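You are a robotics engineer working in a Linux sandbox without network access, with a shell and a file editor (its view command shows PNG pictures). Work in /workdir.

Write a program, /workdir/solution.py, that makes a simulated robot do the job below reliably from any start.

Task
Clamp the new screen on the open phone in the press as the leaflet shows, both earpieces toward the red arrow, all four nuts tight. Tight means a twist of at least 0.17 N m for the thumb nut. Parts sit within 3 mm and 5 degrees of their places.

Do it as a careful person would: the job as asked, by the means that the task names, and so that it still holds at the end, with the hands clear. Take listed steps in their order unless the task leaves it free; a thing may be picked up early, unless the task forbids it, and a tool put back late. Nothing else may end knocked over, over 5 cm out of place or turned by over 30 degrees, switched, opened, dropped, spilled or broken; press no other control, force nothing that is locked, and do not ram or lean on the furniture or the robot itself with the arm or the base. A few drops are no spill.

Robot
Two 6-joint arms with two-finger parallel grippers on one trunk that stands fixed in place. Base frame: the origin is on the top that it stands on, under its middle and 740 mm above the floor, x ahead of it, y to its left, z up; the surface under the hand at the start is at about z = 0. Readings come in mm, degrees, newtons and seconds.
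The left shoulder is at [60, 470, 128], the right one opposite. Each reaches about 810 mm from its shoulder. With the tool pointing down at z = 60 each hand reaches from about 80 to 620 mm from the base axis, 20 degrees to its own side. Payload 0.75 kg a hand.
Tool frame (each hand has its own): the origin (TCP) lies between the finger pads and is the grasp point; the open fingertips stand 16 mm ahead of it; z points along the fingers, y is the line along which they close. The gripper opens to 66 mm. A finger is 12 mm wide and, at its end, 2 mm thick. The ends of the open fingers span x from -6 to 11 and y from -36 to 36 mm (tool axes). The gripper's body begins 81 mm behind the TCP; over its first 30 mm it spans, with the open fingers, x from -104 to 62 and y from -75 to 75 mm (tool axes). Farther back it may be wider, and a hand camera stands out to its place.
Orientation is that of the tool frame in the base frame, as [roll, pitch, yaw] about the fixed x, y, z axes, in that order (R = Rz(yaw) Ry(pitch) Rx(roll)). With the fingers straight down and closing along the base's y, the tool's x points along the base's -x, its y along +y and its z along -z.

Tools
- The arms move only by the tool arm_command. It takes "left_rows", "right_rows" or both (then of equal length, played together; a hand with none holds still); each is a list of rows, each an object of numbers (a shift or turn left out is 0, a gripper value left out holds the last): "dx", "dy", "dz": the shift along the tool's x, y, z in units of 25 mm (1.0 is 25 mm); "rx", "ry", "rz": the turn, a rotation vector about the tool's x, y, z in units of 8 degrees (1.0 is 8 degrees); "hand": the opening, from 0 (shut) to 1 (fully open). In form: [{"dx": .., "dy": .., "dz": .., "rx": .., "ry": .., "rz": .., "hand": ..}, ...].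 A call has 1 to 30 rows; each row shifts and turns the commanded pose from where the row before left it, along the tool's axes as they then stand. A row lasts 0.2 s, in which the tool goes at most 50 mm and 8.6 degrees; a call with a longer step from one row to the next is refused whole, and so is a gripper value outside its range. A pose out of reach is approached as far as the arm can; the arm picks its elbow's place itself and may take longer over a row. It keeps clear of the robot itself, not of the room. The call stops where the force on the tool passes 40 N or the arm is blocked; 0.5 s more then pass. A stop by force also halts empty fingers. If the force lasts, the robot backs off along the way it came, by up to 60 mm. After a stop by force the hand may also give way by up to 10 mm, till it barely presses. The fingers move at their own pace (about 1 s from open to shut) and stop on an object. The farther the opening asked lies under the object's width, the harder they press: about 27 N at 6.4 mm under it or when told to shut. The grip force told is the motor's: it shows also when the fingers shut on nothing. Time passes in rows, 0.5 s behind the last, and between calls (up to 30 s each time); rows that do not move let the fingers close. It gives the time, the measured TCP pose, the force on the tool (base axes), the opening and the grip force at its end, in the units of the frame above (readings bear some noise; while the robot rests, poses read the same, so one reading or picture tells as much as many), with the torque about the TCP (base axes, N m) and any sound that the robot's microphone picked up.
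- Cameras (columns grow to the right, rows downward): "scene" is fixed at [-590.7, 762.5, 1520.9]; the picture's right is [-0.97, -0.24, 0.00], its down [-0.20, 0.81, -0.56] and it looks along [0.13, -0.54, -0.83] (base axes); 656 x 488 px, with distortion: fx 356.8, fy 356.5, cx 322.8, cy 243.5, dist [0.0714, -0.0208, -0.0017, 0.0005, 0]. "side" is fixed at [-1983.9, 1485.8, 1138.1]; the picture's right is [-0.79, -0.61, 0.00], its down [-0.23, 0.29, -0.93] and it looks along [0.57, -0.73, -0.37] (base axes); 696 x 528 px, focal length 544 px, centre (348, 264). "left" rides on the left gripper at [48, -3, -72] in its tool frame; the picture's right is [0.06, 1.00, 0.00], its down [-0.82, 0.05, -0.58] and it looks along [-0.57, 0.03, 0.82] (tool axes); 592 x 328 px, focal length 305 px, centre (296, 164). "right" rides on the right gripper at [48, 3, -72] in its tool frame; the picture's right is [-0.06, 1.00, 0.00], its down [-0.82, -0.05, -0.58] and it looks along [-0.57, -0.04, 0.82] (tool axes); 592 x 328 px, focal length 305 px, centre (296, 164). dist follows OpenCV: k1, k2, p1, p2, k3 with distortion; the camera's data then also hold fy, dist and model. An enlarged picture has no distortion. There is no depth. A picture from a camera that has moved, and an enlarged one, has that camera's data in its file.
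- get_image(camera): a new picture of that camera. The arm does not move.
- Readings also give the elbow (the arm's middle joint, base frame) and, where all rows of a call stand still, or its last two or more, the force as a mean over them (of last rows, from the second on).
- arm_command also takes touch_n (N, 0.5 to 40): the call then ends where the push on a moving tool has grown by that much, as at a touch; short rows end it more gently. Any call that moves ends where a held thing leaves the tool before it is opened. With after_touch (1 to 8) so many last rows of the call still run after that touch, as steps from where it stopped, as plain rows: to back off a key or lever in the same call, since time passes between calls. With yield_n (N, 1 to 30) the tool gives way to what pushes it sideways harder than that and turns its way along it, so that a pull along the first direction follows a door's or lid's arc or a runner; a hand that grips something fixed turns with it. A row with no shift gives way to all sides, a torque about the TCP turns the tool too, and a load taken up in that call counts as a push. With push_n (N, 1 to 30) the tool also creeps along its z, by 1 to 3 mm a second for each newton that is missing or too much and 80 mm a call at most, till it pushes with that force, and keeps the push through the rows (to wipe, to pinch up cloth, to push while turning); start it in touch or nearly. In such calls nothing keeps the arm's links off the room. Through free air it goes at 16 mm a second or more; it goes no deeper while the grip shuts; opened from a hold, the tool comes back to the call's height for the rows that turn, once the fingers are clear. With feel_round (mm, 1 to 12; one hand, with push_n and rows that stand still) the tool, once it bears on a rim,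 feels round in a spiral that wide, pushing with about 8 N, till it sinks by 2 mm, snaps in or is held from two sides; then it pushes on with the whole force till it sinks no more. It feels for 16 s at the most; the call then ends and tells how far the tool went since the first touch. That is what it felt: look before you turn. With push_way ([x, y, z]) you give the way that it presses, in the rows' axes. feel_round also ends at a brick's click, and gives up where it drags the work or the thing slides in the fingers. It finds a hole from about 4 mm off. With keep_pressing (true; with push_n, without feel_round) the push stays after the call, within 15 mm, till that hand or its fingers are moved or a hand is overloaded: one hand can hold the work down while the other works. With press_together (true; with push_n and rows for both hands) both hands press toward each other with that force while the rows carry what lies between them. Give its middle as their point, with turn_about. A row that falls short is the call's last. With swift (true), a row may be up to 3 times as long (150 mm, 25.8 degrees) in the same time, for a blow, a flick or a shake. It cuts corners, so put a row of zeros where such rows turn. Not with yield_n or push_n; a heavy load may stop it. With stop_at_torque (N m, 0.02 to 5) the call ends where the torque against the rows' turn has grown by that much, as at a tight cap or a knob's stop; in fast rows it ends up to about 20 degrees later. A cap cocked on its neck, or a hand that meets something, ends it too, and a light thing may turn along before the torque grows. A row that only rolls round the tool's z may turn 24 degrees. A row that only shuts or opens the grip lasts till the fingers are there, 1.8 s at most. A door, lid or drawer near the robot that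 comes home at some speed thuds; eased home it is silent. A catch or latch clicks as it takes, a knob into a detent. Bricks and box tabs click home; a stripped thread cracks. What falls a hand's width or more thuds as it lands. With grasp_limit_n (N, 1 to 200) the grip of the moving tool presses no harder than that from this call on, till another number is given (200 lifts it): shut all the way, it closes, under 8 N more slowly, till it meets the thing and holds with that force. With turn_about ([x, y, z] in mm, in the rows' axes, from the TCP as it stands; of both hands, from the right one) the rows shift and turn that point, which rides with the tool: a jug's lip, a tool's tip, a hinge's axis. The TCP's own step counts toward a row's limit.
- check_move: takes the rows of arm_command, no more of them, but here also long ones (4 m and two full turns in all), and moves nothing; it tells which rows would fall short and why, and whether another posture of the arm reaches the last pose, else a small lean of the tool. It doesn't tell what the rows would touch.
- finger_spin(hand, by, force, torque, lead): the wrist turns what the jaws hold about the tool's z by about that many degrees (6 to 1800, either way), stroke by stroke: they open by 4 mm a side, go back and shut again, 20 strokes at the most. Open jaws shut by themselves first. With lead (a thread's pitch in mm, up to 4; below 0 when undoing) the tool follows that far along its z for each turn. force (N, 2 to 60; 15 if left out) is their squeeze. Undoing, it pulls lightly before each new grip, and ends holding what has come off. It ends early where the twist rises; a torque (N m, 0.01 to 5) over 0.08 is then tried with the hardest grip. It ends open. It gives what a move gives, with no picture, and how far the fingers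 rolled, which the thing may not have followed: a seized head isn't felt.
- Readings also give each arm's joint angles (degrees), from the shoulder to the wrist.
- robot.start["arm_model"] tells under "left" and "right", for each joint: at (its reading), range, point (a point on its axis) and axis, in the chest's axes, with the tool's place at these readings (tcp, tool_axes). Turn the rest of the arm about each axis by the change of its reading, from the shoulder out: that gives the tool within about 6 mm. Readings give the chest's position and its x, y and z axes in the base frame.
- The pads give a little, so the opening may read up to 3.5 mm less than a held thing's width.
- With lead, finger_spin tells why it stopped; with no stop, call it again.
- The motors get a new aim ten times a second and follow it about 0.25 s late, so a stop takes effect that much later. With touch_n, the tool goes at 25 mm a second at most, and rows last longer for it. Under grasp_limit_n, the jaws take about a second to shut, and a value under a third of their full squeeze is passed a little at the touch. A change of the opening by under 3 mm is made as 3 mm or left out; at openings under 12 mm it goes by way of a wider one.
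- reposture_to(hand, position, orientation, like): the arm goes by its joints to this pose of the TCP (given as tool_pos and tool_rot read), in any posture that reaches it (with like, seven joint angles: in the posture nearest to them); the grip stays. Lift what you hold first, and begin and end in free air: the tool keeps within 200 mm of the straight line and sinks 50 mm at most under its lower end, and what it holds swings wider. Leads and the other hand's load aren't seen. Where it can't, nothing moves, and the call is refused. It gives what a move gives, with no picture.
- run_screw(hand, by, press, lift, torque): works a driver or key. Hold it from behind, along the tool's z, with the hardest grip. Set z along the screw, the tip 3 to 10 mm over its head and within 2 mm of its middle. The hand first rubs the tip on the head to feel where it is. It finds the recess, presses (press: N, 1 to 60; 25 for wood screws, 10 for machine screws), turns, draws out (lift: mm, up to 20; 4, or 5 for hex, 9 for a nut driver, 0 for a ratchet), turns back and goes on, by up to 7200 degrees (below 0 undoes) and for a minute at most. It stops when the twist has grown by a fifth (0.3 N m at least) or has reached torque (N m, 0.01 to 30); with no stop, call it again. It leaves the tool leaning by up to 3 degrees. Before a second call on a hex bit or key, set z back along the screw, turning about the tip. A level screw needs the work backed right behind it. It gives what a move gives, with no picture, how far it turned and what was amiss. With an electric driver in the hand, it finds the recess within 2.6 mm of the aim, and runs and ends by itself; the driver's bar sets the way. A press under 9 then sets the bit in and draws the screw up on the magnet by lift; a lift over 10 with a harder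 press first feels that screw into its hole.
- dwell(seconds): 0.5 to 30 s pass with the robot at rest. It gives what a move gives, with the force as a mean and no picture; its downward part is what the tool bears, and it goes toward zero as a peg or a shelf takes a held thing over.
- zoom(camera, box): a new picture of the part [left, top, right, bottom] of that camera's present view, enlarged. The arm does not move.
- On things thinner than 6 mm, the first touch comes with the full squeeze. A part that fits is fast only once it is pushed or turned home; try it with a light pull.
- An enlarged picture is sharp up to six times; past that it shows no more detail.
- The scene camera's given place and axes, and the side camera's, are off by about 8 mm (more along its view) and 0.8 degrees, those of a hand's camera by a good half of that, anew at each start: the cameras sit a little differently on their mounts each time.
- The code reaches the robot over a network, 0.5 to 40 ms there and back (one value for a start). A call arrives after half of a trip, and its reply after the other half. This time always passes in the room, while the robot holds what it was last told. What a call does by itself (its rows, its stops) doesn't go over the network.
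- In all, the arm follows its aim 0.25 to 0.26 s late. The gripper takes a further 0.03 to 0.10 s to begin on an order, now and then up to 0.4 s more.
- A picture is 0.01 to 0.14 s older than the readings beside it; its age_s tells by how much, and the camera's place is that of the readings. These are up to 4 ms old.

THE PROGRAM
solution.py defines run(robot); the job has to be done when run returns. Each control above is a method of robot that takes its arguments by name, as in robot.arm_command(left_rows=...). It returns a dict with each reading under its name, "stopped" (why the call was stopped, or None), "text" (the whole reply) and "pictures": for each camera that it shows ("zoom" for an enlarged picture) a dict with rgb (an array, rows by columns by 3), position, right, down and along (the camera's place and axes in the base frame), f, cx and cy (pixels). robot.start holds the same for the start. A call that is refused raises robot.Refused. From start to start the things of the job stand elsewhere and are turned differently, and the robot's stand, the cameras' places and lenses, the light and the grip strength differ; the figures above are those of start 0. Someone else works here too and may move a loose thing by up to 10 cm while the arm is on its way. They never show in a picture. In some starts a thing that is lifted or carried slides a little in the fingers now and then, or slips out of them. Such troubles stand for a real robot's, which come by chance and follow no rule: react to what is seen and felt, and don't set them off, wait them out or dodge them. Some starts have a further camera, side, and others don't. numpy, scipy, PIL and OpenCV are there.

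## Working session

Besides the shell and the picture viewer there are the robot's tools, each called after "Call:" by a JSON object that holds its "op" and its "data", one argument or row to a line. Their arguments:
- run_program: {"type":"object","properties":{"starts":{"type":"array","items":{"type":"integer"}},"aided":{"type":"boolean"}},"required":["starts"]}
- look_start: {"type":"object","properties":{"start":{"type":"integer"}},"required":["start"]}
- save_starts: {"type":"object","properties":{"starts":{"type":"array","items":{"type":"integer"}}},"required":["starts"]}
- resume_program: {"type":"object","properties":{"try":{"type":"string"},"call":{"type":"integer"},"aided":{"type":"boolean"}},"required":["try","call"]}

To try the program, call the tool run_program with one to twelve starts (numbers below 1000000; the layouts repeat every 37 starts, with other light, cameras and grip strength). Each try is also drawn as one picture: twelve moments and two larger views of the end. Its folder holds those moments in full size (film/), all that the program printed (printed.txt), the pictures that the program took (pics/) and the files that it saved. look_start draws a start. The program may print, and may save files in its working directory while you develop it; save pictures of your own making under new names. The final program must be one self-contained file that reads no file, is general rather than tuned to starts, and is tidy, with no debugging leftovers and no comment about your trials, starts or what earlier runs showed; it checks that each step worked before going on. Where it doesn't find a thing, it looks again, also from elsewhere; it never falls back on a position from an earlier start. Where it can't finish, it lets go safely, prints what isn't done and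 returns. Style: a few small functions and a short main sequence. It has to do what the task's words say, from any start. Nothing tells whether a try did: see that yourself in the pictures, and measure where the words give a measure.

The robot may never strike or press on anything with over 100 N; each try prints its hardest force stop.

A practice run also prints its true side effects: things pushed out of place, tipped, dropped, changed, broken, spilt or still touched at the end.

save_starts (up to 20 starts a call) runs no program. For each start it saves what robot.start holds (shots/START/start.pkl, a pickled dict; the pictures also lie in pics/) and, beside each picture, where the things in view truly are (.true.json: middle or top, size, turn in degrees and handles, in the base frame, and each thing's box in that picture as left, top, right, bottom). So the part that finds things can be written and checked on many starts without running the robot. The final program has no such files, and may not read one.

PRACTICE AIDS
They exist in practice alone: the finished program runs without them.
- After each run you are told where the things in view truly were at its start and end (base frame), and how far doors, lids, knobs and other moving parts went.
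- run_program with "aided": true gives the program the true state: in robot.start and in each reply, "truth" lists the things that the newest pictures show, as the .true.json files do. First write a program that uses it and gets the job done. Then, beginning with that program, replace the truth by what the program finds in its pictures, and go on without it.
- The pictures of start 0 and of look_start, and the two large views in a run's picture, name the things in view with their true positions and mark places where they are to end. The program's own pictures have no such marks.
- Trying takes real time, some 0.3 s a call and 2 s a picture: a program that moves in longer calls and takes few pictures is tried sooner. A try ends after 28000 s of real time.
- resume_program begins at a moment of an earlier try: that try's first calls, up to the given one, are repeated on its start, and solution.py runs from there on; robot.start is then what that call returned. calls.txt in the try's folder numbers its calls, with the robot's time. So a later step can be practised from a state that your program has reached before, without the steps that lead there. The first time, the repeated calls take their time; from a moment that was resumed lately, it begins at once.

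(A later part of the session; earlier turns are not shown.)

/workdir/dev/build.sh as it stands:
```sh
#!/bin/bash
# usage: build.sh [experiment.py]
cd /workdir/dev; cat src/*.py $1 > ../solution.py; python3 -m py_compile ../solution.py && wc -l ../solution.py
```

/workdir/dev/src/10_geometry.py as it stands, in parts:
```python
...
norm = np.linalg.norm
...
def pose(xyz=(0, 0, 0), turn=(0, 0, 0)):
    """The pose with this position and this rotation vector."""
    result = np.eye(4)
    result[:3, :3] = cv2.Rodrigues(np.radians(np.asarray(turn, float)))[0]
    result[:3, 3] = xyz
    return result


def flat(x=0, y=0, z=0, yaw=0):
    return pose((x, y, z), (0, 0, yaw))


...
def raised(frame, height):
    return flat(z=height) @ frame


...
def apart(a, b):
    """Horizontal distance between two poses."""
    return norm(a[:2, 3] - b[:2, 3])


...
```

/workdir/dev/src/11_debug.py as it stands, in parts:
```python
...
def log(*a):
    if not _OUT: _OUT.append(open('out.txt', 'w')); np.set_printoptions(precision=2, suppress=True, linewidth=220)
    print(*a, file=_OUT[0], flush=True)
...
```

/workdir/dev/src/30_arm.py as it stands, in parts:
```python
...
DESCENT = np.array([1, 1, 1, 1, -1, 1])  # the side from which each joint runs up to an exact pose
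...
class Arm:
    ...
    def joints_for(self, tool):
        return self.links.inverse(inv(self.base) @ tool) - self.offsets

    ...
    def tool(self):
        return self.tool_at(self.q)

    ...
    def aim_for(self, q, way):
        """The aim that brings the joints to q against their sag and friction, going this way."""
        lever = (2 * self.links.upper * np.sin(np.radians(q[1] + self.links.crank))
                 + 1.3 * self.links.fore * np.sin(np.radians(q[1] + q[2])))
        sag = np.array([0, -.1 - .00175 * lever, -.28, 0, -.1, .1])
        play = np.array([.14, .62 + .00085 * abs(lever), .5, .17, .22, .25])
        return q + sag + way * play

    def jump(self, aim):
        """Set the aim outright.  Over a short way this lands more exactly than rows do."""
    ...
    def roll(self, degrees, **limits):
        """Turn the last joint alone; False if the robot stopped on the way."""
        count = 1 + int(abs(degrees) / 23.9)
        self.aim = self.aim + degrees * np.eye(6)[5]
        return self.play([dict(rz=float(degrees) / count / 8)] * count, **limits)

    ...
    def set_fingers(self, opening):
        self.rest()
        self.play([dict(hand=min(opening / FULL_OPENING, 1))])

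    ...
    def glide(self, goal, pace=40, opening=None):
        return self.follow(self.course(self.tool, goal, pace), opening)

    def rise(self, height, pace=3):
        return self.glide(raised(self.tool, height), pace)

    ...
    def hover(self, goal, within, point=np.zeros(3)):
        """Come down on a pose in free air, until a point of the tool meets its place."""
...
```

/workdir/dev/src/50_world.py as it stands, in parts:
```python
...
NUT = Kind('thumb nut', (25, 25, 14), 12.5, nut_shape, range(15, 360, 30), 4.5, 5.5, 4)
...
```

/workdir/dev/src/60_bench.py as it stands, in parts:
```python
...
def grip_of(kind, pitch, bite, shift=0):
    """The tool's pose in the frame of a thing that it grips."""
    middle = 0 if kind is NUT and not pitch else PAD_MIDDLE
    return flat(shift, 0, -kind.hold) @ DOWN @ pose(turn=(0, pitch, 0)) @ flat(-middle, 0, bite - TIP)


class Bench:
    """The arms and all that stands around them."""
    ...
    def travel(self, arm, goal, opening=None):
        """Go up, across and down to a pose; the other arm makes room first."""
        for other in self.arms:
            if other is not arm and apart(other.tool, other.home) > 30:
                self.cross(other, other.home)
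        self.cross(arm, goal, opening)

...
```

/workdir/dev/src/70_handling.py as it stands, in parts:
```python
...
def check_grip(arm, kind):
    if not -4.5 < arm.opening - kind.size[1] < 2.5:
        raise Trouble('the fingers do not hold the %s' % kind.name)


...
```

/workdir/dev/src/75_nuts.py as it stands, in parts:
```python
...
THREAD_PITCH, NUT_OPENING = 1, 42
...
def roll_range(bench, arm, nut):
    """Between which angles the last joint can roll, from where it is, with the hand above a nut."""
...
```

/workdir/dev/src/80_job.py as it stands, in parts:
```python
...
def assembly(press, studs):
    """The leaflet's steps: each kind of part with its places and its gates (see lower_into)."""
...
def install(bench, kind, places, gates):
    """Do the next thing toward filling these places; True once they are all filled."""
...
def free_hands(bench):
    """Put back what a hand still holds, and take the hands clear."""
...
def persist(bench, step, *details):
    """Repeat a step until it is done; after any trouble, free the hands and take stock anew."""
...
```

```bash
cd /workdir; cat runs/021*/out.txt | grep  "TQ\|UNDO\|TRUTH\|SCREW" | sed 's/reen.*late/late/' | cut -c1-200; grep -n "thumb nut" -A3 runs/019_start16/out.txt | grep -E "grip \[|turn " | head -30
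```

```text
TRUTH start  pad[219, -7] late[218, -5] [(185, -44, 71, 139), (185, 32, 71, 165)] 1446.7
SCREW left [251.4 -43.7  81.6]
TRUTH down late[218, -5] [(185, -44, 71, 139), (185, 32, 71, 165), (251, -44, 70, 79), (251, 32, 71, 30)] 1569.2
SCREW right [185.8  33.   78.3]
TRUTH down late[218, -5] [(185, -44, 71, 139), (185, 32, 70, 22), (251, 32, 71, 30)] 1617.3
SCREW left [185.8 -43.6  78.3]
TRUTH down late[218, -5] [(185, -44, 70, 76), (185, 32, 70, 22), (251, -44, 70, 79), (251, 32, 71, 30)] 1668.5
SCREW right [251.4  32.9  78.3]
TRUTH down  pad[219, -7] late[218, -5] [(185, 32, 70, 22), (251, 32, 70, -112)] 1716.1
SCREW right [251.4 -43.7  76.9]
TQ 0 z 6.25 0.03 0.05 0.02 0.04 0.02 0.01 0.07 0.04 0.05 0.08 0.04 0.05 op 22.0
TRUTH round 0  pad[219, -7] late[218, -5] [(185, -44, 70, 76), (185, 32, 70, 22), (251, -44, 69, -11)] 1741.9
SCREW left [185.8  33.   76.9]
TQ 0 z 6.25 0.05 0.05 0.04 0.09 0.01 0.09 0.03 0.12 0.03 0.1 0.05 0.09 op 22.0
TRUTH round 0 late[218, -5] [(185, -44, 70, 76), (185, 32, 69, -67), (251, -44, 69, -11), (251, 32, 70, -112)] 1774.7
SCREW right [185.8 -43.6  76.9]
TQ 0 z 6.25 0.02 0.07 0.05 0.11 0.02 0.05 0.08 0.11 0.07 0.09 0.12 0.06 op 22.0
TRUTH round 0 late[218, -5] [(185, -44, 70, -14), (185, 32, 69, -67)] 1805.5
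SCREW left [251.4  32.9  76.9]
TQ 0 z 6.25 0.03 0.04 0.03 0.04 0.06 0.02 0.09 0.01 0.02 0.08 0.06 0.06 op 22.0
TRUTH round 0 late[218, -5] [(185, -44, 70, -14), (185, 32, 69, -67), (251, -44, 69, -11), (251, 32, 69, 158)] 1837.9
SCREW right [251.4 -43.7  76.7]
TQ 1 z 6.00 0.0 0.02 0.09 0.1 0.12 0.12 0.05 0.12 0.06 0.11 0.14 0.21 op 22.0
TRUTH round 1  pad[219, -7] late[218, -5] [(185, -44, 70, -14), (185, 32, 69, -67), (251, -44, 69, -100)] 1868.8
SCREW left [185.8  33.   76.7]
TQ 1 z 6.00 0.06 0.04 0.01 0.08 0.08 0.07 0.11 0.11 0.11 0.17 0.15 0.11 op 22.0
TRUTH round 1 late[218, -5] [(185, -44, 70, -14), (185, 32, 69, -157), (251, -44, 69, -100), (251, 32, 69, 158)] 1902.0
SCREW right [185.8 -43.6  76.7]
TQ 1 z 6.00 0.05 0.02 0.11 0.08 0.07 0.15 0.08 0.06 0.02 0.09 0.07 0.03 op 22.0
TRUTH round 1 late[218, -5] [(185, -44, 69, -104), (185, 32, 69, -157)] 1932.7
SCREW left [251.4  32.9  76.7]
TQ 1 z 6.00 0.04 0.01 0.07 0.02 0.07 0.06 0.09 0.09 0.08 0.09 0.12 0.11 op 22.0
TRUTH round 1 late[218, -5] [(185, -44, 69, -104), (185, 32, 69, -157), (251, -44, 69, -100), (251, 32, 69, 69)] 1965.2
SCREW right [251.4 -43.7  76.4]
TQ 2 z 5.75 0.17 0.19 0.17 0.23 0.22 0.32 0.26 0.3 0.27 0.31 0.25 0.36 op 22.0
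TRUTH round 2  pad[219, -7] late[218, -5] [(185, -44, 69, -104), (185, 32, 69, -157), (251, -44, 69, 173)] 1995.8
SCREW left [185.8  33.   76.4]
TQ 2 z 5.75 0.17 0.12 0.11 0.22 0.13 0.22 0.24 0.23 0.21 0.17 0.24 0.21 op 22.0
TRUTH round 2 late[218, -5] [(185, -44, 69, -104), (185, 32, 69, 117), (251, -44, 69, 173), (251, 32, 69, 69)] 2041.7
SCREW right [185.8 -43.6  76.4]
TQ 2 z 5.75 0.07 0.08 0.06 0.06 0.1 0.06 0.08 0.08 0.06 0.05 0.08 0.06 op 22.0
TRUTH round 2 late[218, -5] [(185, -44, 69, 167), (185, 32, 69, 117)] 2072.3
SCREW left [251.4  32.9  76.4]
TQ 2 z 5.75 0.07 0.04 0.07 0.05 0.05 0.06 0.01 0.03 0.08 0.04 0.07 0.09 op 22.0
TRUTH round 2 late[218, -5] [(185, -44, 69, 167), (185, 32, 69, 117), (251, -44, 69, 173), (251, 32, 69, -21)] 2105.0
SCREW right [251.4 -43.7  76.2]
TQ 3 z 5.71 0.32 0.43 op 22.2
TRUTH round 3  pad[219, -7] late[218, -5] [(185, -44, 69, 167), (185, 32, 69, 117), (251, -44, 69, 161)] 2128.3
SCREW right [185.8  33.   76.2]
TQ 3 z 5.50 0.19 0.18 0.2 0.22 0.26 0.24 0.28 0.32 0.36 0.39 0.34 0.35 op 22.0
TRUTH round 3 late[217, -5] [(185, 32, 69, 30), (251, 32, 69, -21)] 2155.0
SCREW right [185.8 -43.6  76.2]
TQ 3 z 5.50 0.04 0.1 0.07 0.09 0.11 0.05 0.11 0.07 0.07 0.09 0.17 0.07 op 22.0
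TRUTH round 3 late[217, -5] [(185, -44, 69, 77), (185, 32, 69, 32)] 2180.0
SCREW left [251.4  32.9  76.2]
TQ 3 z 5.50 0.05 0.13 0.17 0.16 0.18 0.17 0.22 0.21 0.25 0.27 0.31 0.33 op 22.0
TRUTH round 3 late[217, -5] [(185, -44, 69, 77), (185, 32, 69, 33), (251, -44, 69, 167), (251, 32, 69, -109)] 2213.0
SCREW right [185.8  33.   75.9]
TQ 4 z 5.40 0.23 0.2 0.33 0.31 0.52 op 22.7
TRUTH round 4 late[217, -5] [(185, 32, 69, 5), (251, 32, 69, -109)] 2241.7
SCREW right [185.8 -43.6  75.9]
TQ 4 z 5.25 0.07 0.1 0.04 0.1 0.13 0.04 0.18 0.16 0.12 0.18 0.24 0.18 op 22.0
TRUTH round 4 late[217, -5] [(185, -44, 69, -12), (185, 32, 69, 5)] 2270.0
SCREW left [251.4  32.9  75.9]
TQ 4 z 5.40 0.29 0.34 0.39 0.38 0.41 op 22.0
TRUTH round 4 late[217, -5] [(185, -44, 69, -12), (185, 32, 69, 5), (251, -44, 69, 167), (251, 32, 69, -143)] 2297.5
SCREW right [185.8 -43.6  75.7]
TQ 5 z 5.07 0.3 0.27 0.32 0.28 0.33 0.4 0.38 0.39 0.45 op 22.2
TRUTH round 5 late[217, -5] [(185, -44, 69, -75), (185, 32, 69, 5)] 2326.4
SCREW left [251.4 -43.7  76.1]
TQ 6 z 5.50 0.09 0.07 0.08 0.06 0.05 0.11 0.11 0.1 0.1 0.5 op 23.1
TRUTH round 6 late[217, -5] [(185, -44, 69, -75), (185, 32, 69, 5), (251, -44, 69, 97), (251, 32, 69, -143)] 2358.6
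SCREW right [185.8  33.   75.8]
TQ 6 z 5.38 0.54 op 22.4
TRUTH round 6 late[217, -5] [(185, 32, 69, 5), (251, 32, 69, -143)] 2383.2
SCREW left [185.8 -43.6  75.5]
TQ 6 z 5.04 0.46 op 22.2
TRUTH round 6 late[217, -5] [(185, -44, 69, -79), (185, 32, 69, 5), (251, -44, 69, 97), (251, 32, 69, -143)] 2411.9
SCREW left [251.4  32.9  75.8]
TQ 6 z 5.38 0.46 op 22.2
TRUTH round 6 late[217, -5] [(185, -44, 69, -79), (185, 32, 69, 5), (251, -44, 69, 97), (251, 32, 69, -149)] 2431.1
SCREW right [251.4 -43.7  75.9]
UNDO -0.04 -0.05 -0.02 -0.07 -0.03 -0.1 -0.08 -0.05 -0.03 -0.06 -0.03 -0.04 -0.05 -0.06 -0.03 -0.02 -0.06 -0.11 -0.04 -0.05 -0.05 0.0 -0.04 -0.04 -0.08 -0.08 -0.1 -0.12 -0.1 -0.08 op 22.2
TRUTH undone  pad[218, -6] late[217, -5] [(185, -44, 69, -79), (185, 32, 69, 5), (251, -44, 69, -138)] 2481.2
SCREW right [185.8  33.   75.8]
UNDO -0.06 -0.03 -0.04 -0.11 -0.07 -0.1 -0.07 -0.09 -0.11 -0.08 -0.1 -0.11 -0.07 -0.1 -0.13 -0.05 -0.05 -0.1 -0.06 -0.07 -0.1 -0.07 -0.04 -0.09 -0.04 -0.09 -0.05 -0.09 -0.01 -0.09 op 22.0
TRUTH undone late[217, -5] [(185, 32, 69, 124), (251, 32, 69, -149)] 2518.0
428-  grip [   0.    0.    6.   -0.   -0. -105.] 37.0 [-65.  46.  57.   2.  78. 100.] [-76.  37.  60.  -1.  82.   2.]
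464-  grip [ -0.   0.   6.  -0.  -0. -15.] 37.0 [57. 24. 97. -1. 58. 70.] [76. 35. 64. -1. 80. -1.]
486-   turn 304 True q6 165 tq 0.09 op 22.4 [-0.1  0.8  0.4] [-0.4, -1.2, 0.2] 1181.6
502-  grip [-0. -0.  6.  0. -0. 45.] 37.0 [ 42.  -3. 138.  -1.  45.  -6.] [70. 40. 55. -1. 84. -8.]
535-  grip [  2.  -2.   6.   3.   8. -45.] 37.0 to [110. -50.  14.   0.   0. -15.]
551-  grip [-0. -0.  6.  0. -0. 75.] 37.0 [ 84.  22. 100.  -0.  57.  21.] [ 66.  25.  82.  -1.  73. -11.]
573-   turn 305 True q6 164 tq -0.01 op 22.4 [-0.4  1.7 -1. ] [10.7, -27.0, 7.5] 1461.7
588-   turn 4 True q6 -138 tq 0.14 op 22.4 [ 0.2  0.  -0.1] [-2.5, -2.7, 0.9] 1530.8
717-   turn 5 True q6 -153 tq 0.06 op 22.9 [ 0.1 -0.4 -1.2] [-0.5, -1.9, 0.0] 1732.3
743-   turn 5 True q6 -153 tq 0.0 op 22.9 [ 0.2  0.4 -2.4] [-1.1, 0.4, 0.0] 1798.4
770-   turn 5 True q6 -126 tq 0.02 op 22.4 [0.4 0.8 1. ] [2.4, -5.8, 0.4] 1874.9
800-   turn 5 True q6 -148 tq 0.09 op 23.8 [ 0.  -0.1 -1.3] [3.0, -11.9, 1.4] 1945.4
828-   turn 4 True q6 -150 tq 0.18 op 22.2 [ 1.3 -1.2 -0.3] [3.2, -10.2, 2.2] 1987.2
838-   turn 4 True q6 -142 tq 0.16 op 22.2 [ 0.1 -0.3  0.5] [-3.3, -7.3, 0.1] 2012.5
848-   turn 4 True q6 -140 tq 0.27 op 22.7 [-0.5 -0.3 -1.3] [1.2, -0.5, -0.7] 2033.8
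```

```bash
cd /workdir; grep -h SOUND runs/*/out.txt | cut -c1-150 | sort | uniq -c | sort -rn | head; cd dev; cat > x5.py <<'EOF'

FLATS=np.array([flat(yaw=22.5+45*k) for k in range(8)])
def regrip(arm, nut, low):
    for _ in range(4):
        tools = nut.pose @ FLATS @ grip_of(NUT, 0, NUT.bite)
        rolls = arm.joints_for(tools)[:, 5]
        first = np.where(rolls > low, rolls, np.inf).argmin()
        arm.set_fingers(NUT_OPENING)
        arm.roll(rolls[first] - arm.q[5])
        arm.hover(tools[first], 1.1)
        arm.set_fingers(0)
        check_grip(arm, NUT)
        log('  regrip',arm.opening,'q6 %.0f'%arm.q[5])
        if arm.opening<23: return
        nut.pose=nut.pose@flat(yaw=30)
def tyaw(b,arm,at):
    T=b.robot.get_image(camera=arm.side)['truth'];t=min((t for t in T if t['name']=='thumb nut'),key=lambda t:norm(np.array(t['centre'][:2])-at[:2,3]))
    return t['yaw'],t['centre']
def fix(b,arm,nut,tag=''):
    y,c=tyaw(b,arm,nut.pose)
    e=(nut.yaw0-nut.total-y+180)%360-180;nut.total+=e
    nut.pose=flat(*nut.pose[:3,3],y)
    log('TOTAL',tag,'%.0f'%nut.total,'yaw',y,c,'corr %.0f'%e,arm.reply['clock'])
def stepping(arm,nut,size,count,tag,stop=9):
    tq=[];q=arm.q[5]
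    for i in range(count):
        arm.roll(size);tq.append(arm.reply[arm.side+'_ft_torque'][2])
        if abs(tq[-1])>stop:break
    d=arm.q[5]-q
    nut.pose=nut.pose@flat(z=-d/360,yaw=-d);nut.total+=d
    log(tag,*tq,'op',arm.opening,'q6 %.0f'%arm.q[5],arm.reply[arm.side+'_contact_force']);return abs(tq[-1])>stop
turn0=turn_nut
def run(robot):
  b=Bench(robot)
  try:
    free_hands(b);persist(b,get_bearings)
    places=assembly(b.press,b.studs)[-1];last={}
    def first(arm,nut,deg,**k):
        nut.yaw0,c=tyaw(b,arm,nut.pose);log('CATCH',nut.yaw0,c,arm.reply[arm.side+'_contact_force']);q=arm.q[5];turn0(arm,nut,deg,**k);nut.total=arm.q[5]-q;last.update(arm=arm,nut=nut)
    globals().update(turn_nut=first,screw=lambda *a:None)
    for k in range(4):
        last.clear()
        for _ in range(4):
            if last:break
            try: install(b,NUT,places[1],places[2])
            except Trouble as e: log('TROUBLE',e);free_hands(b)
        arm,nut=last['arm'],last['nut'];nut.seated=True;stud=min(b.studs,key=lambda s:apart(s,nut.pose))
        nut.pose=stud@flat(z=11);fix(b,arm,nut,'first');tool=nut.pose@FLATS@grip_of(NUT,0,NUT.bite);tool=tool[abs(arm.joints_for(tool)[:,5]).argmin()]
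        b.travel(arm,raised(tool,22),NUT_OPENING);arm.glide(raised(tool,12),5);low,high=roll_range(b,arm,nut)
        while 2070-nut.total>5:
            regrip(arm,nut,low);q=arm.q[5];ok=turn0(arm,nut,min(2070-nut.total,high-arm.q[5]),stop_at_torque=.2);nut.total+=arm.q[5]-q
            if not ok:break
        arm.set_fingers(NUT_OPENING);fix(b,arm,nut,'down');regrip(arm,nut,-150)
        if k==3: arm.jump(arm.aim_for(arm.joints_for(raised(arm.tool,4)),-DESCENT))
        stepping(arm,nut,4,60,'FWD',[.45,.25,.8,.45][k]);arm.set_fingers(NUT_OPENING);fix(b,arm,nut,'stop')
        regrip(arm,nut,0);stepping(arm,nut,-2,16,'UNDO');stepping(arm,nut,-10,4,'UNDO');stepping(arm,nut,4,30,'FWD',.45);arm.set_fingers(NUT_OPENING);fix(b,arm,nut,'again');arm.rise(30,8)
  except Exception:
    import traceback;log(traceback.format_exc());print(traceback.format_exc()[-500:])
EOF
./build.sh x5.py
```

```text
1611 ../solution.py
```

Call:
{"op": "run_program", "data": {
  "starts": [16,4],
  "aided": true
}}

```text
start 16: the program ran to its end; ended at 1062 s after 1005 calls; force stops 1, the hardest at 40 N; side effects: none; picture: runs/025_start16/film.png
truly, at the start (base frame, mm): press bed middle [233.0, 333.0, 18.0], turned 0.0 degrees; open phone middle [180.0, 214.0, 18.0], turned -90.0 degrees; new screen middle [261.0, 215.0, 15.0], turned -91.0 degrees; press pad middle [336.0, 214.0, 18.0], turned -90.0 degrees; pressure plate middle [123.0, -176.0, 4.0], turned -136.0 degrees; guide pin middle [348.0, -174.0, 26.0], turned 90.0 degrees; guide pin middle [348.0, -212.0, 26.0], turned 90.0 degrees; guide pin middle [348.0, -250.0, 26.0], turned 90.0 degrees; guide pin middle [348.0, -288.0, 26.0], turned 90.0 degrees; clamp bar middle [303.0, 121.0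, 5.0], turned -90.0 degrees; clamp bar middle [226.0, -384.0, 5.0], turned -80.0 degrees; thumb nut middle [65.0, -79.0, 7.0], turned 164.0 degrees; thumb nut middle [300.0, -20.0, 7.0], turned -26.0 degrees; thumb nut middle [251.0, -297.0, 7.0], turned -60.0 degrees; thumb nut middle [299.0, -108.0, 7.0], turned 0.0 degrees; leaflet middle [485.0, 25.0, 133.0], turned -90.0 degrees
truly, at the end (base frame, mm): press bed middle [233.0, 333.0, 18.0], turned 0.0 degrees; open phone middle [180.0, 214.0, 18.0], turned -90.0 degrees; new screen middle [261.0, 215.0, 15.0], turned -91.0 degrees; press pad middle [336.0, 214.0, 18.0], turned -90.0 degrees; pressure plate middle [123.0, -176.0, 4.0], turned -136.0 degrees; guide pin middle [348.0, -174.0, 26.0], turned 90.0 degrees; guide pin middle [348.0, -212.0, 26.0], turned 90.0 degrees; guide pin middle [348.0, -250.0, 26.0], turned 90.0 degrees; guide pin middle [348.0, -288.0, 26.0], turned 90.0 degrees; clamp bar middle [303.0, 121.0, 5.0], turned -90.0 degrees; clamp bar middle [226.0, -384.0, 5.0], turned -80.0 degrees; thumb nut middle [251.0, -44.0, 69.0], turned 179.0 degrees; thumb nut middle [185.0, -44.0, 69.0], turned -90.0 degrees; thumb nut middle [251.0, 32.0, 69.0], turned -31.0 degrees; thumb nut middle [185.0, 32.0, 69.0], turned 91.0 degrees; leaflet middle [485.0, 25.0, 133.0], turned -90.0 degrees

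start 4: the program ran to its end; ended at 1112 s after 1051 calls; force stops 0; side effects: none; picture: runs/025_start4/film.png
truly, at the start (base frame, mm): press bed middle [308.0, 374.0, 18.0], turned 0.0 degrees; open phone middle [230.0, 264.0, 18.0], turned -90.0 degrees; new screen middle [308.0, 264.0, 15.0], turned -90.0 degrees; press pad middle [386.0, 264.0, 18.0], turned -90.0 degrees; pressure plate middle [219.0, -127.0, 4.0], turned -85.0 degrees; guide pin middle [398.0, -124.0, 26.0], turned 90.0 degrees; guide pin middle [398.0, -162.0, 26.0], turned 90.0 degrees; guide pin middle [398.0, -200.0, 26.0], turned 90.0 degrees; guide pin middle [398.0, -238.0, 26.0], turned 90.0 degrees; clamp bar middle [167.0, -313.0, 5.0], turned -7.0 degrees; clamp bar middle [447.0, -311.0, 5.0], turned -46.0 degrees; thumb nut middle [103.0, -91.0, 7.0], turned 25.0 degrees; thumb nut middle [344.0, 70.0, 7.0], turned -26.0 degrees; thumb nut middle [130.0, -207.0, 7.0], turned -160.0 degrees; thumb nut middle [302.0, -322.0, 7.0], turned 173.0 degrees; leaflet middle [531.0, 56.0, 133.0], turned -89.0 degrees
truly, at the end (base frame, mm): press bed middle [308.0, 374.0, 18.0], turned 0.0 degrees; open phone middle [230.0, 264.0, 18.0], turned -90.0 degrees; new screen middle [308.0, 264.0, 15.0], turned -90.0 degrees; press pad middle [386.0, 264.0, 18.0], turned -90.0 degrees; pressure plate middle [219.0, -127.0, 4.0], turned -85.0 degrees; guide pin middle [398.0, -124.0, 26.0], turned 90.0 degrees; guide pin middle [398.0, -162.0, 26.0], turned 90.0 degrees; guide pin middle [398.0, -200.0, 26.0], turned 90.0 degrees; guide pin middle [398.0, -238.0, 26.0], turned 90.0 degrees; clamp bar middle [167.0, -313.0, 5.0], turned -7.0 degrees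; clamp bar middle [447.0, -311.0, 5.0], turned -46.0 degrees; thumb nut middle [235.0, 82.0, 69.0], turned 14.0 degrees; thumb nut middle [235.0, 6.0, 69.0], turned 90.0 degrees; thumb nut middle [301.0, 6.0, 69.0], turned -152.0 degrees; thumb nut middle [301.0, 82.0, 69.0], turned -106.0 degrees; leaflet middle [531.0, 56.0, 133.0], turned -89.0 degrees
```

```bash
cd /workdir; for s in 16 4; do echo == $s; grep -E "CATCH|TOTAL|FWD|UNDO|TROUBLE|STOP|SOUND|gate" runs/025_start$s/out.txt | cut -c1-260; done
```

```text
== 16
  gate 2.6 True [-0.09  0.15  0.39]
CATCH -90.0 [185.0, -44.0, 75.0] [-2.5, 6.4, 7.7]
TOTAL first 172 yaw 98.0 [185.0, -44.0, 74.0] corr -0 228.3
TOTAL down 2070 yaw 0.0 [185.0, -44.0, 69.0] corr 1 321.8
FWD 0.08 0.08 0.07 0.07 0.12 0.08 0.08 0.07 0.06 0.1 0.07 0.07 0.1 0.09 0.06 0.11 0.14 0.2 0.2 0.26 0.31 0.34 0.38 0.55 op 22.2 q6 -47 [-2.2, 5.0, -0.5]
TOTAL stop 2160 yaw -90.0 [185.0, -44.0, 69.0] corr -4 347.0
UNDO -0.27 -0.31 -0.27 -0.27 -0.28 -0.3 -0.22 -0.23 -0.2 -0.16 -0.16 -0.15 -0.08 -0.1 -0.08 -0.09 op 22.0 q6 8 [-2.2, 7.4, -0.1]
UNDO -0.08 -0.04 -0.02 -0.06 op 22.0 q6 -32 [-1.1, 7.4, 0.0]
FWD 0.04 0.05 0.07 0.04 0.06 0.07 0.05 0.08 0.06 0.08 0.06 0.12 0.15 0.2 0.26 0.27 0.3 0.34 0.48 op 22.2 q6 42 [0.9, -3.8, 0.3]
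TOTAL again 2160 yaw -90.0 [185.0, -44.0, 69.0] corr -2 383.7
  gate 2.6 True [ 0.03 -0.18  0.3 ]
CATCH 91.0 [185.0, 32.0, 75.0] [3.3, 10.5, 15.6]
TOTAL first 160 yaw -69.0 [185.0, 32.0, 74.0] corr -1 440.7
TOTAL down 2066 yaw -175.0 [185.0, 32.0, 69.0] corr -3 533.7
FWD 0.04 0.04 0.03 0.06 0.01 0.03 0.06 0.03 0.04 0.06 0.05 0.05 0.08 0.06 0.09 0.04 0.09 0.11 0.17 0.17 0.22 0.28 op 22.0 q6 -47 [-0.6, -3.7, -0.6]
TOTAL stop 2152 yaw 99.0 [185.0, 32.0, 69.0] corr -1 557.4
UNDO -0.32 -0.26 -0.25 -0.22 -0.21 -0.18 -0.16 -0.11 -0.13 -0.09 -0.03 -0.03 -0.04 -0.11 -0.03 -0.02 op 22.0 q6 11 [-3.0, -13.0, -1.6]
UNDO -0.07 -0.05 -0.01 -0.07 op 22.0 q6 -29 [-2.9, -9.5, -0.6]
FWD 0.05 0.07 0.05 0.07 0.06 0.04 0.06 0.08 0.07 0.09 0.1 0.06 0.09 0.08 0.14 0.21 0.21 0.24 0.3 0.26 0.49 op 22.2 q6 52 [2.2, 2.3, -1.2]
TOTAL again 2160 yaw 91.0 [185.0, 32.0, 69.0] corr -2 595.0
  gate 2.6 True [-0.11 -0.13 -0.12]
CATCH -31.0 [251.0, 32.0, 75.0] [2.0, 2.3, 8.8]
TOTAL first 178 yaw 151.0 [251.0, 32.0, 74.0] corr 1 634.2
TOTAL down 2069 yaw 60.0 [251.0, 32.0, 69.0] corr -0 721.9
FWD 0.07 0.04 0.05 0.05 0.03 0.1 0.04 0.06 0.07 0.11 0.07 0.04 0.08 0.07 0.04 0.08 0.1 0.18 0.17 0.27 0.27 0.32 0.3 0.54 0.55 0.63 0.62 0.48 0.25 0.12 0.27 0.33 0.43 0.57 0.42 1.03 op 21.1 q6 35 [-6.2, -15.3, -0.3]
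TOTAL stop 2160 yaw -31.0 [251.0, 32.0, 69.0] corr -50 758.0
UNDO -0.27 -0.3 -0.34 -0.28 -0.31 -0.28 -0.24 -0.24 -0.21 -0.21 -0.17 -0.18 -0.12 -0.06 -0.08 -0.11 op 22.0 q6 -1 [2.9, 7.1, -0.2]
UNDO -0.08 -0.06 -0.04 -0.06 op 22.0 q6 -41 [-2.7, -7.2, 0.3]
FWD 0.06 0.1 0.08 0.07 0.08 0.07 0.09 0.06 0.06 0.06 0.06 0.11 0.13 0.2 0.26 0.31 0.28 0.34 0.49 op 22.2 q6 32 [6.4, 16.2, 1.9]
TOTAL again 2160 yaw -31.0 [251.0, 32.0, 69.0] corr -2 793.5
  gate 2.6 True [ 0.04 -0.11 -0.13]
CATCH 180.0 [251.0, -44.0, 75.0] [7.0, -17.6, 16.8]
TOTAL first 164 yaw 16.0 [251.0, -44.0, 74.0] corr 0 894.9
TOTAL down 2069 yaw -89.0 [251.0, -44.0, 69.0] corr -1 993.0
STOP stopped (left hand): the force on the tool passed its limit at 40 N (the readings are from [251.57 -44.31  85.23] 1005.6
FWD 0.07 0.07 0.08 0.07 0.05 0.04 0.05 0.05 0.07 0.11 0.09 0.09 0.09 0.09 0.07 0.09 0.09 0.18 0.21 0.24 0.32 0.33 0.31 0.47 op 22.2 q6 -41 [-8.8, 20.0, -1.2]
TOTAL stop 2161 yaw 179.0 [251.0, -44.0, 69.0] corr -2 1024.2
UNDO -0.3 -0.33 -0.29 -0.34 -0.29 -0.25 -0.27 -0.23 -0.23 -0.19 -0.17 -0.13 -0.12 -0.07 -0.04 -0.08 op 22.0 q6 -29 [5.6, -14.2, 2.5]
UNDO -0.06 -0.08 -0.04 -0.03 op 22.0 q6 -69 [-6.6, 18.7, -4.0]
FWD 0.05 0.07 0.06 0.09 0.06 0.06 0.09 0.04 0.07 0.04 0.07 0.13 0.15 0.19 0.25 0.31 0.32 0.3 0.45 0.61 op 22.4 q6 7 [9.8, -25.7, 7.0]
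TOTAL again 2161 yaw 179.0 [251.0, -44.0, 69.0] corr -6 1060.6
== 4
TROUBLE the thumb nut is no longer where it was
  gate 2.6 True [ 0.19 -0.23  0.37]
CATCH 88.0 [235.0, 6.0, 75.0] [3.1, -8.9, 16.5]
TOTAL first 161 yaw -73.0 [235.0, 6.0, 74.0] corr 2 259.0
TOTAL down 2070 yaw 178.0 [235.0, 6.0, 69.0] corr 0 354.6
FWD 0.1 0.09 0.09 0.02 0.11 0.04 0.1 0.07 0.1 0.1 0.08 0.1 0.09 0.08 0.08 0.16 0.18 0.24 0.26 0.27 0.4 0.36 0.45 0.49 op 22.6 q6 -41 [-1.6, -0.6, -0.2]
TOTAL stop 2158 yaw 90.0 [235.0, 6.0, 69.0] corr -6 380.2
UNDO -0.3 -0.25 -0.28 -0.29 -0.27 -0.19 -0.21 -0.16 -0.13 -0.13 -0.14 -0.12 -0.09 -0.05 -0.02 -0.02 op 22.2 q6 11 [0.5, 0.4, -0.6]
UNDO -0.04 -0.03 -0.1 -0.01 op 22.2 q6 -28 [-0.7, -0.2, 0.1]
FWD 0.05 0.05 0.04 -0.01 0.12 0.08 0.02 0.09 0.07 0.11 0.09 0.14 0.17 0.21 0.23 0.31 0.31 0.24 0.53 op 22.2 q6 45 [-5.2, 10.6, 0.5]
TOTAL again 2158 yaw 90.0 [235.0, 6.0, 69.0] corr -2 417.2
  gate 2.6 True [ 0.29 -0.44  0.13]
CATCH 30.0 [235.0, 82.0, 75.0] [2.8, -8.7, 14.9]
TOTAL first 150 yaw -120.0 [235.0, 82.0, 74.0] corr -0 468.2
TOTAL down 2070 yaw 120.0 [235.0, 82.0, 69.0] corr 0 565.6
FWD 0.11 0.09 0.07 0.09 0.07 0.04 0.11 0.06 0.11 0.06 0.1 0.1 0.11 0.11 0.11 0.1 0.1 0.13 0.1 0.15 0.15 0.2 0.22 0.31 op 22.2 q6 -23 [-0.5, 1.5, -1.0]
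TOTAL stop 2164 yaw 26.0 [235.0, 82.0, 69.0] corr -1 590.9
UNDO -0.19 -0.15 -0.19 -0.14 -0.12 -0.07 -0.04 -0.05 -0.02 -0.05 -0.11 -0.09 -0.11 -0.09 -0.1 0.01 op 22.2 q6 -11 [-1.1, 3.3, -4.1]
UNDO -0.02 -0.06 -0.01 -0.05 op 22.2 q6 -51 [2.9, -6.9, 1.8]
FWD 0.03 0.02 0.04 0.04 0.02 0.0 -0.01 0.05 0.04 0.03 0.06 0.14 0.01 0.0 0.07 0.12 0.21 0.25 0.23 0.37 0.38 0.53 op 22.2 q6 35 [-0.5, -1.6, 0.4]
TOTAL again 2176 yaw 14.0 [235.0, 82.0, 69.0] corr -2 630.3
  gate 2.6 True [0.3  0.66 0.07]
CATCH -152.0 [301.0, 6.0, 75.0] [6.9, 11.6, 12.9]
TOTAL first 176 yaw 32.0 [301.0, 6.0, 74.0] corr 0 678.5
TOTAL down 2070 yaw -62.0 [301.0, 6.0, 69.0] corr 1 794.9
FWD 0.06 0.04 0.03 0.03 0.08 0.08 0.08 0.05 0.14 0.06 0.07 0.07 0.08 0.09 0.04 0.08 0.11 0.16 0.2 0.25 0.27 0.28 0.31 0.54 0.57 0.54 0.51 0.55 0.56 0.48 0.5 0.59 0.57 0.54 0.88 op 21.4 q6 15 [3.1, 7.9, 11.0]
TOTAL stop 2160 yaw -152.0 [301.0, 6.0, 69.0] corr -47 828.4
UNDO -0.29 -0.31 -0.27 -0.29 -0.31 -0.27 -0.22 -0.2 -0.21 -0.2 -0.16 -0.16 -0.07 -0.09 -0.05 -0.07 op 22.2 q6 -18 [-0.3, -0.7, 0.1]
UNDO -0.04 -0.03 -0.05 -0.03 op 22.2 q6 -58 [2.1, 4.2, 0.5]
FWD 0.06 0.07 0.07 0.07 0.05 0.02 0.08 0.05 0.07 0.09 0.03 0.12 0.11 0.16 0.23 0.23 0.3 0.34 0.6 op 22.2 q6 15 [4.5, 7.4, 0.3]
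TOTAL again 2160 yaw -152.0 [301.0, 6.0, 69.0] corr -2 864.6
  gate 2.6 True [-0.24 -0.47  0.03]
CATCH -90.0 [301.0, 82.0, 75.0] [2.8, -8.8, 14.9]
TOTAL first 178 yaw 92.0 [301.0, 82.0, 74.0] corr 0 948.3
TOTAL down 2070 yaw 0.0 [301.0, 82.0, 69.0] corr 1 1044.7
FWD 0.1 0.08 0.05 0.08 0.09 0.04 0.06 0.06 0.07 0.08 0.04 0.01 0.05 0.05 0.05 0.07 0.08 0.05 0.05 0.12 0.11 0.13 0.19 0.2 0.25 0.3 0.3 0.64 op 22.2 q6 -16 [3.1, -6.9, -15.3]
TOTAL stop 2176 yaw -106.0 [301.0, 82.0, 69.0] corr -3 1073.9
UNDO -0.26 -0.27 -0.27 -0.28 -0.22 -0.25 -0.22 -0.25 -0.14 -0.12 -0.09 -0.09 -0.09 -0.03 -0.03 -0.03 op 22.2 q6 -6 [1.6, -3.0, 0.5]
UNDO 0.02 -0.01 0.0 -0.09 op 22.2 q6 -46 [-1.6, 1.6, -0.4]
FWD 0.02 0.0 0.05 0.05 0.08 0.04 0.07 0.06 0.08 0.1 0.1 0.16 0.14 0.23 0.18 0.26 0.23 0.27 0.55 op 22.2 q6 28 [-3.0, 3.4, -0.9]
TOTAL again 2176 yaw -106.0 [301.0, 82.0, 69.0] corr -2 1110.6
```

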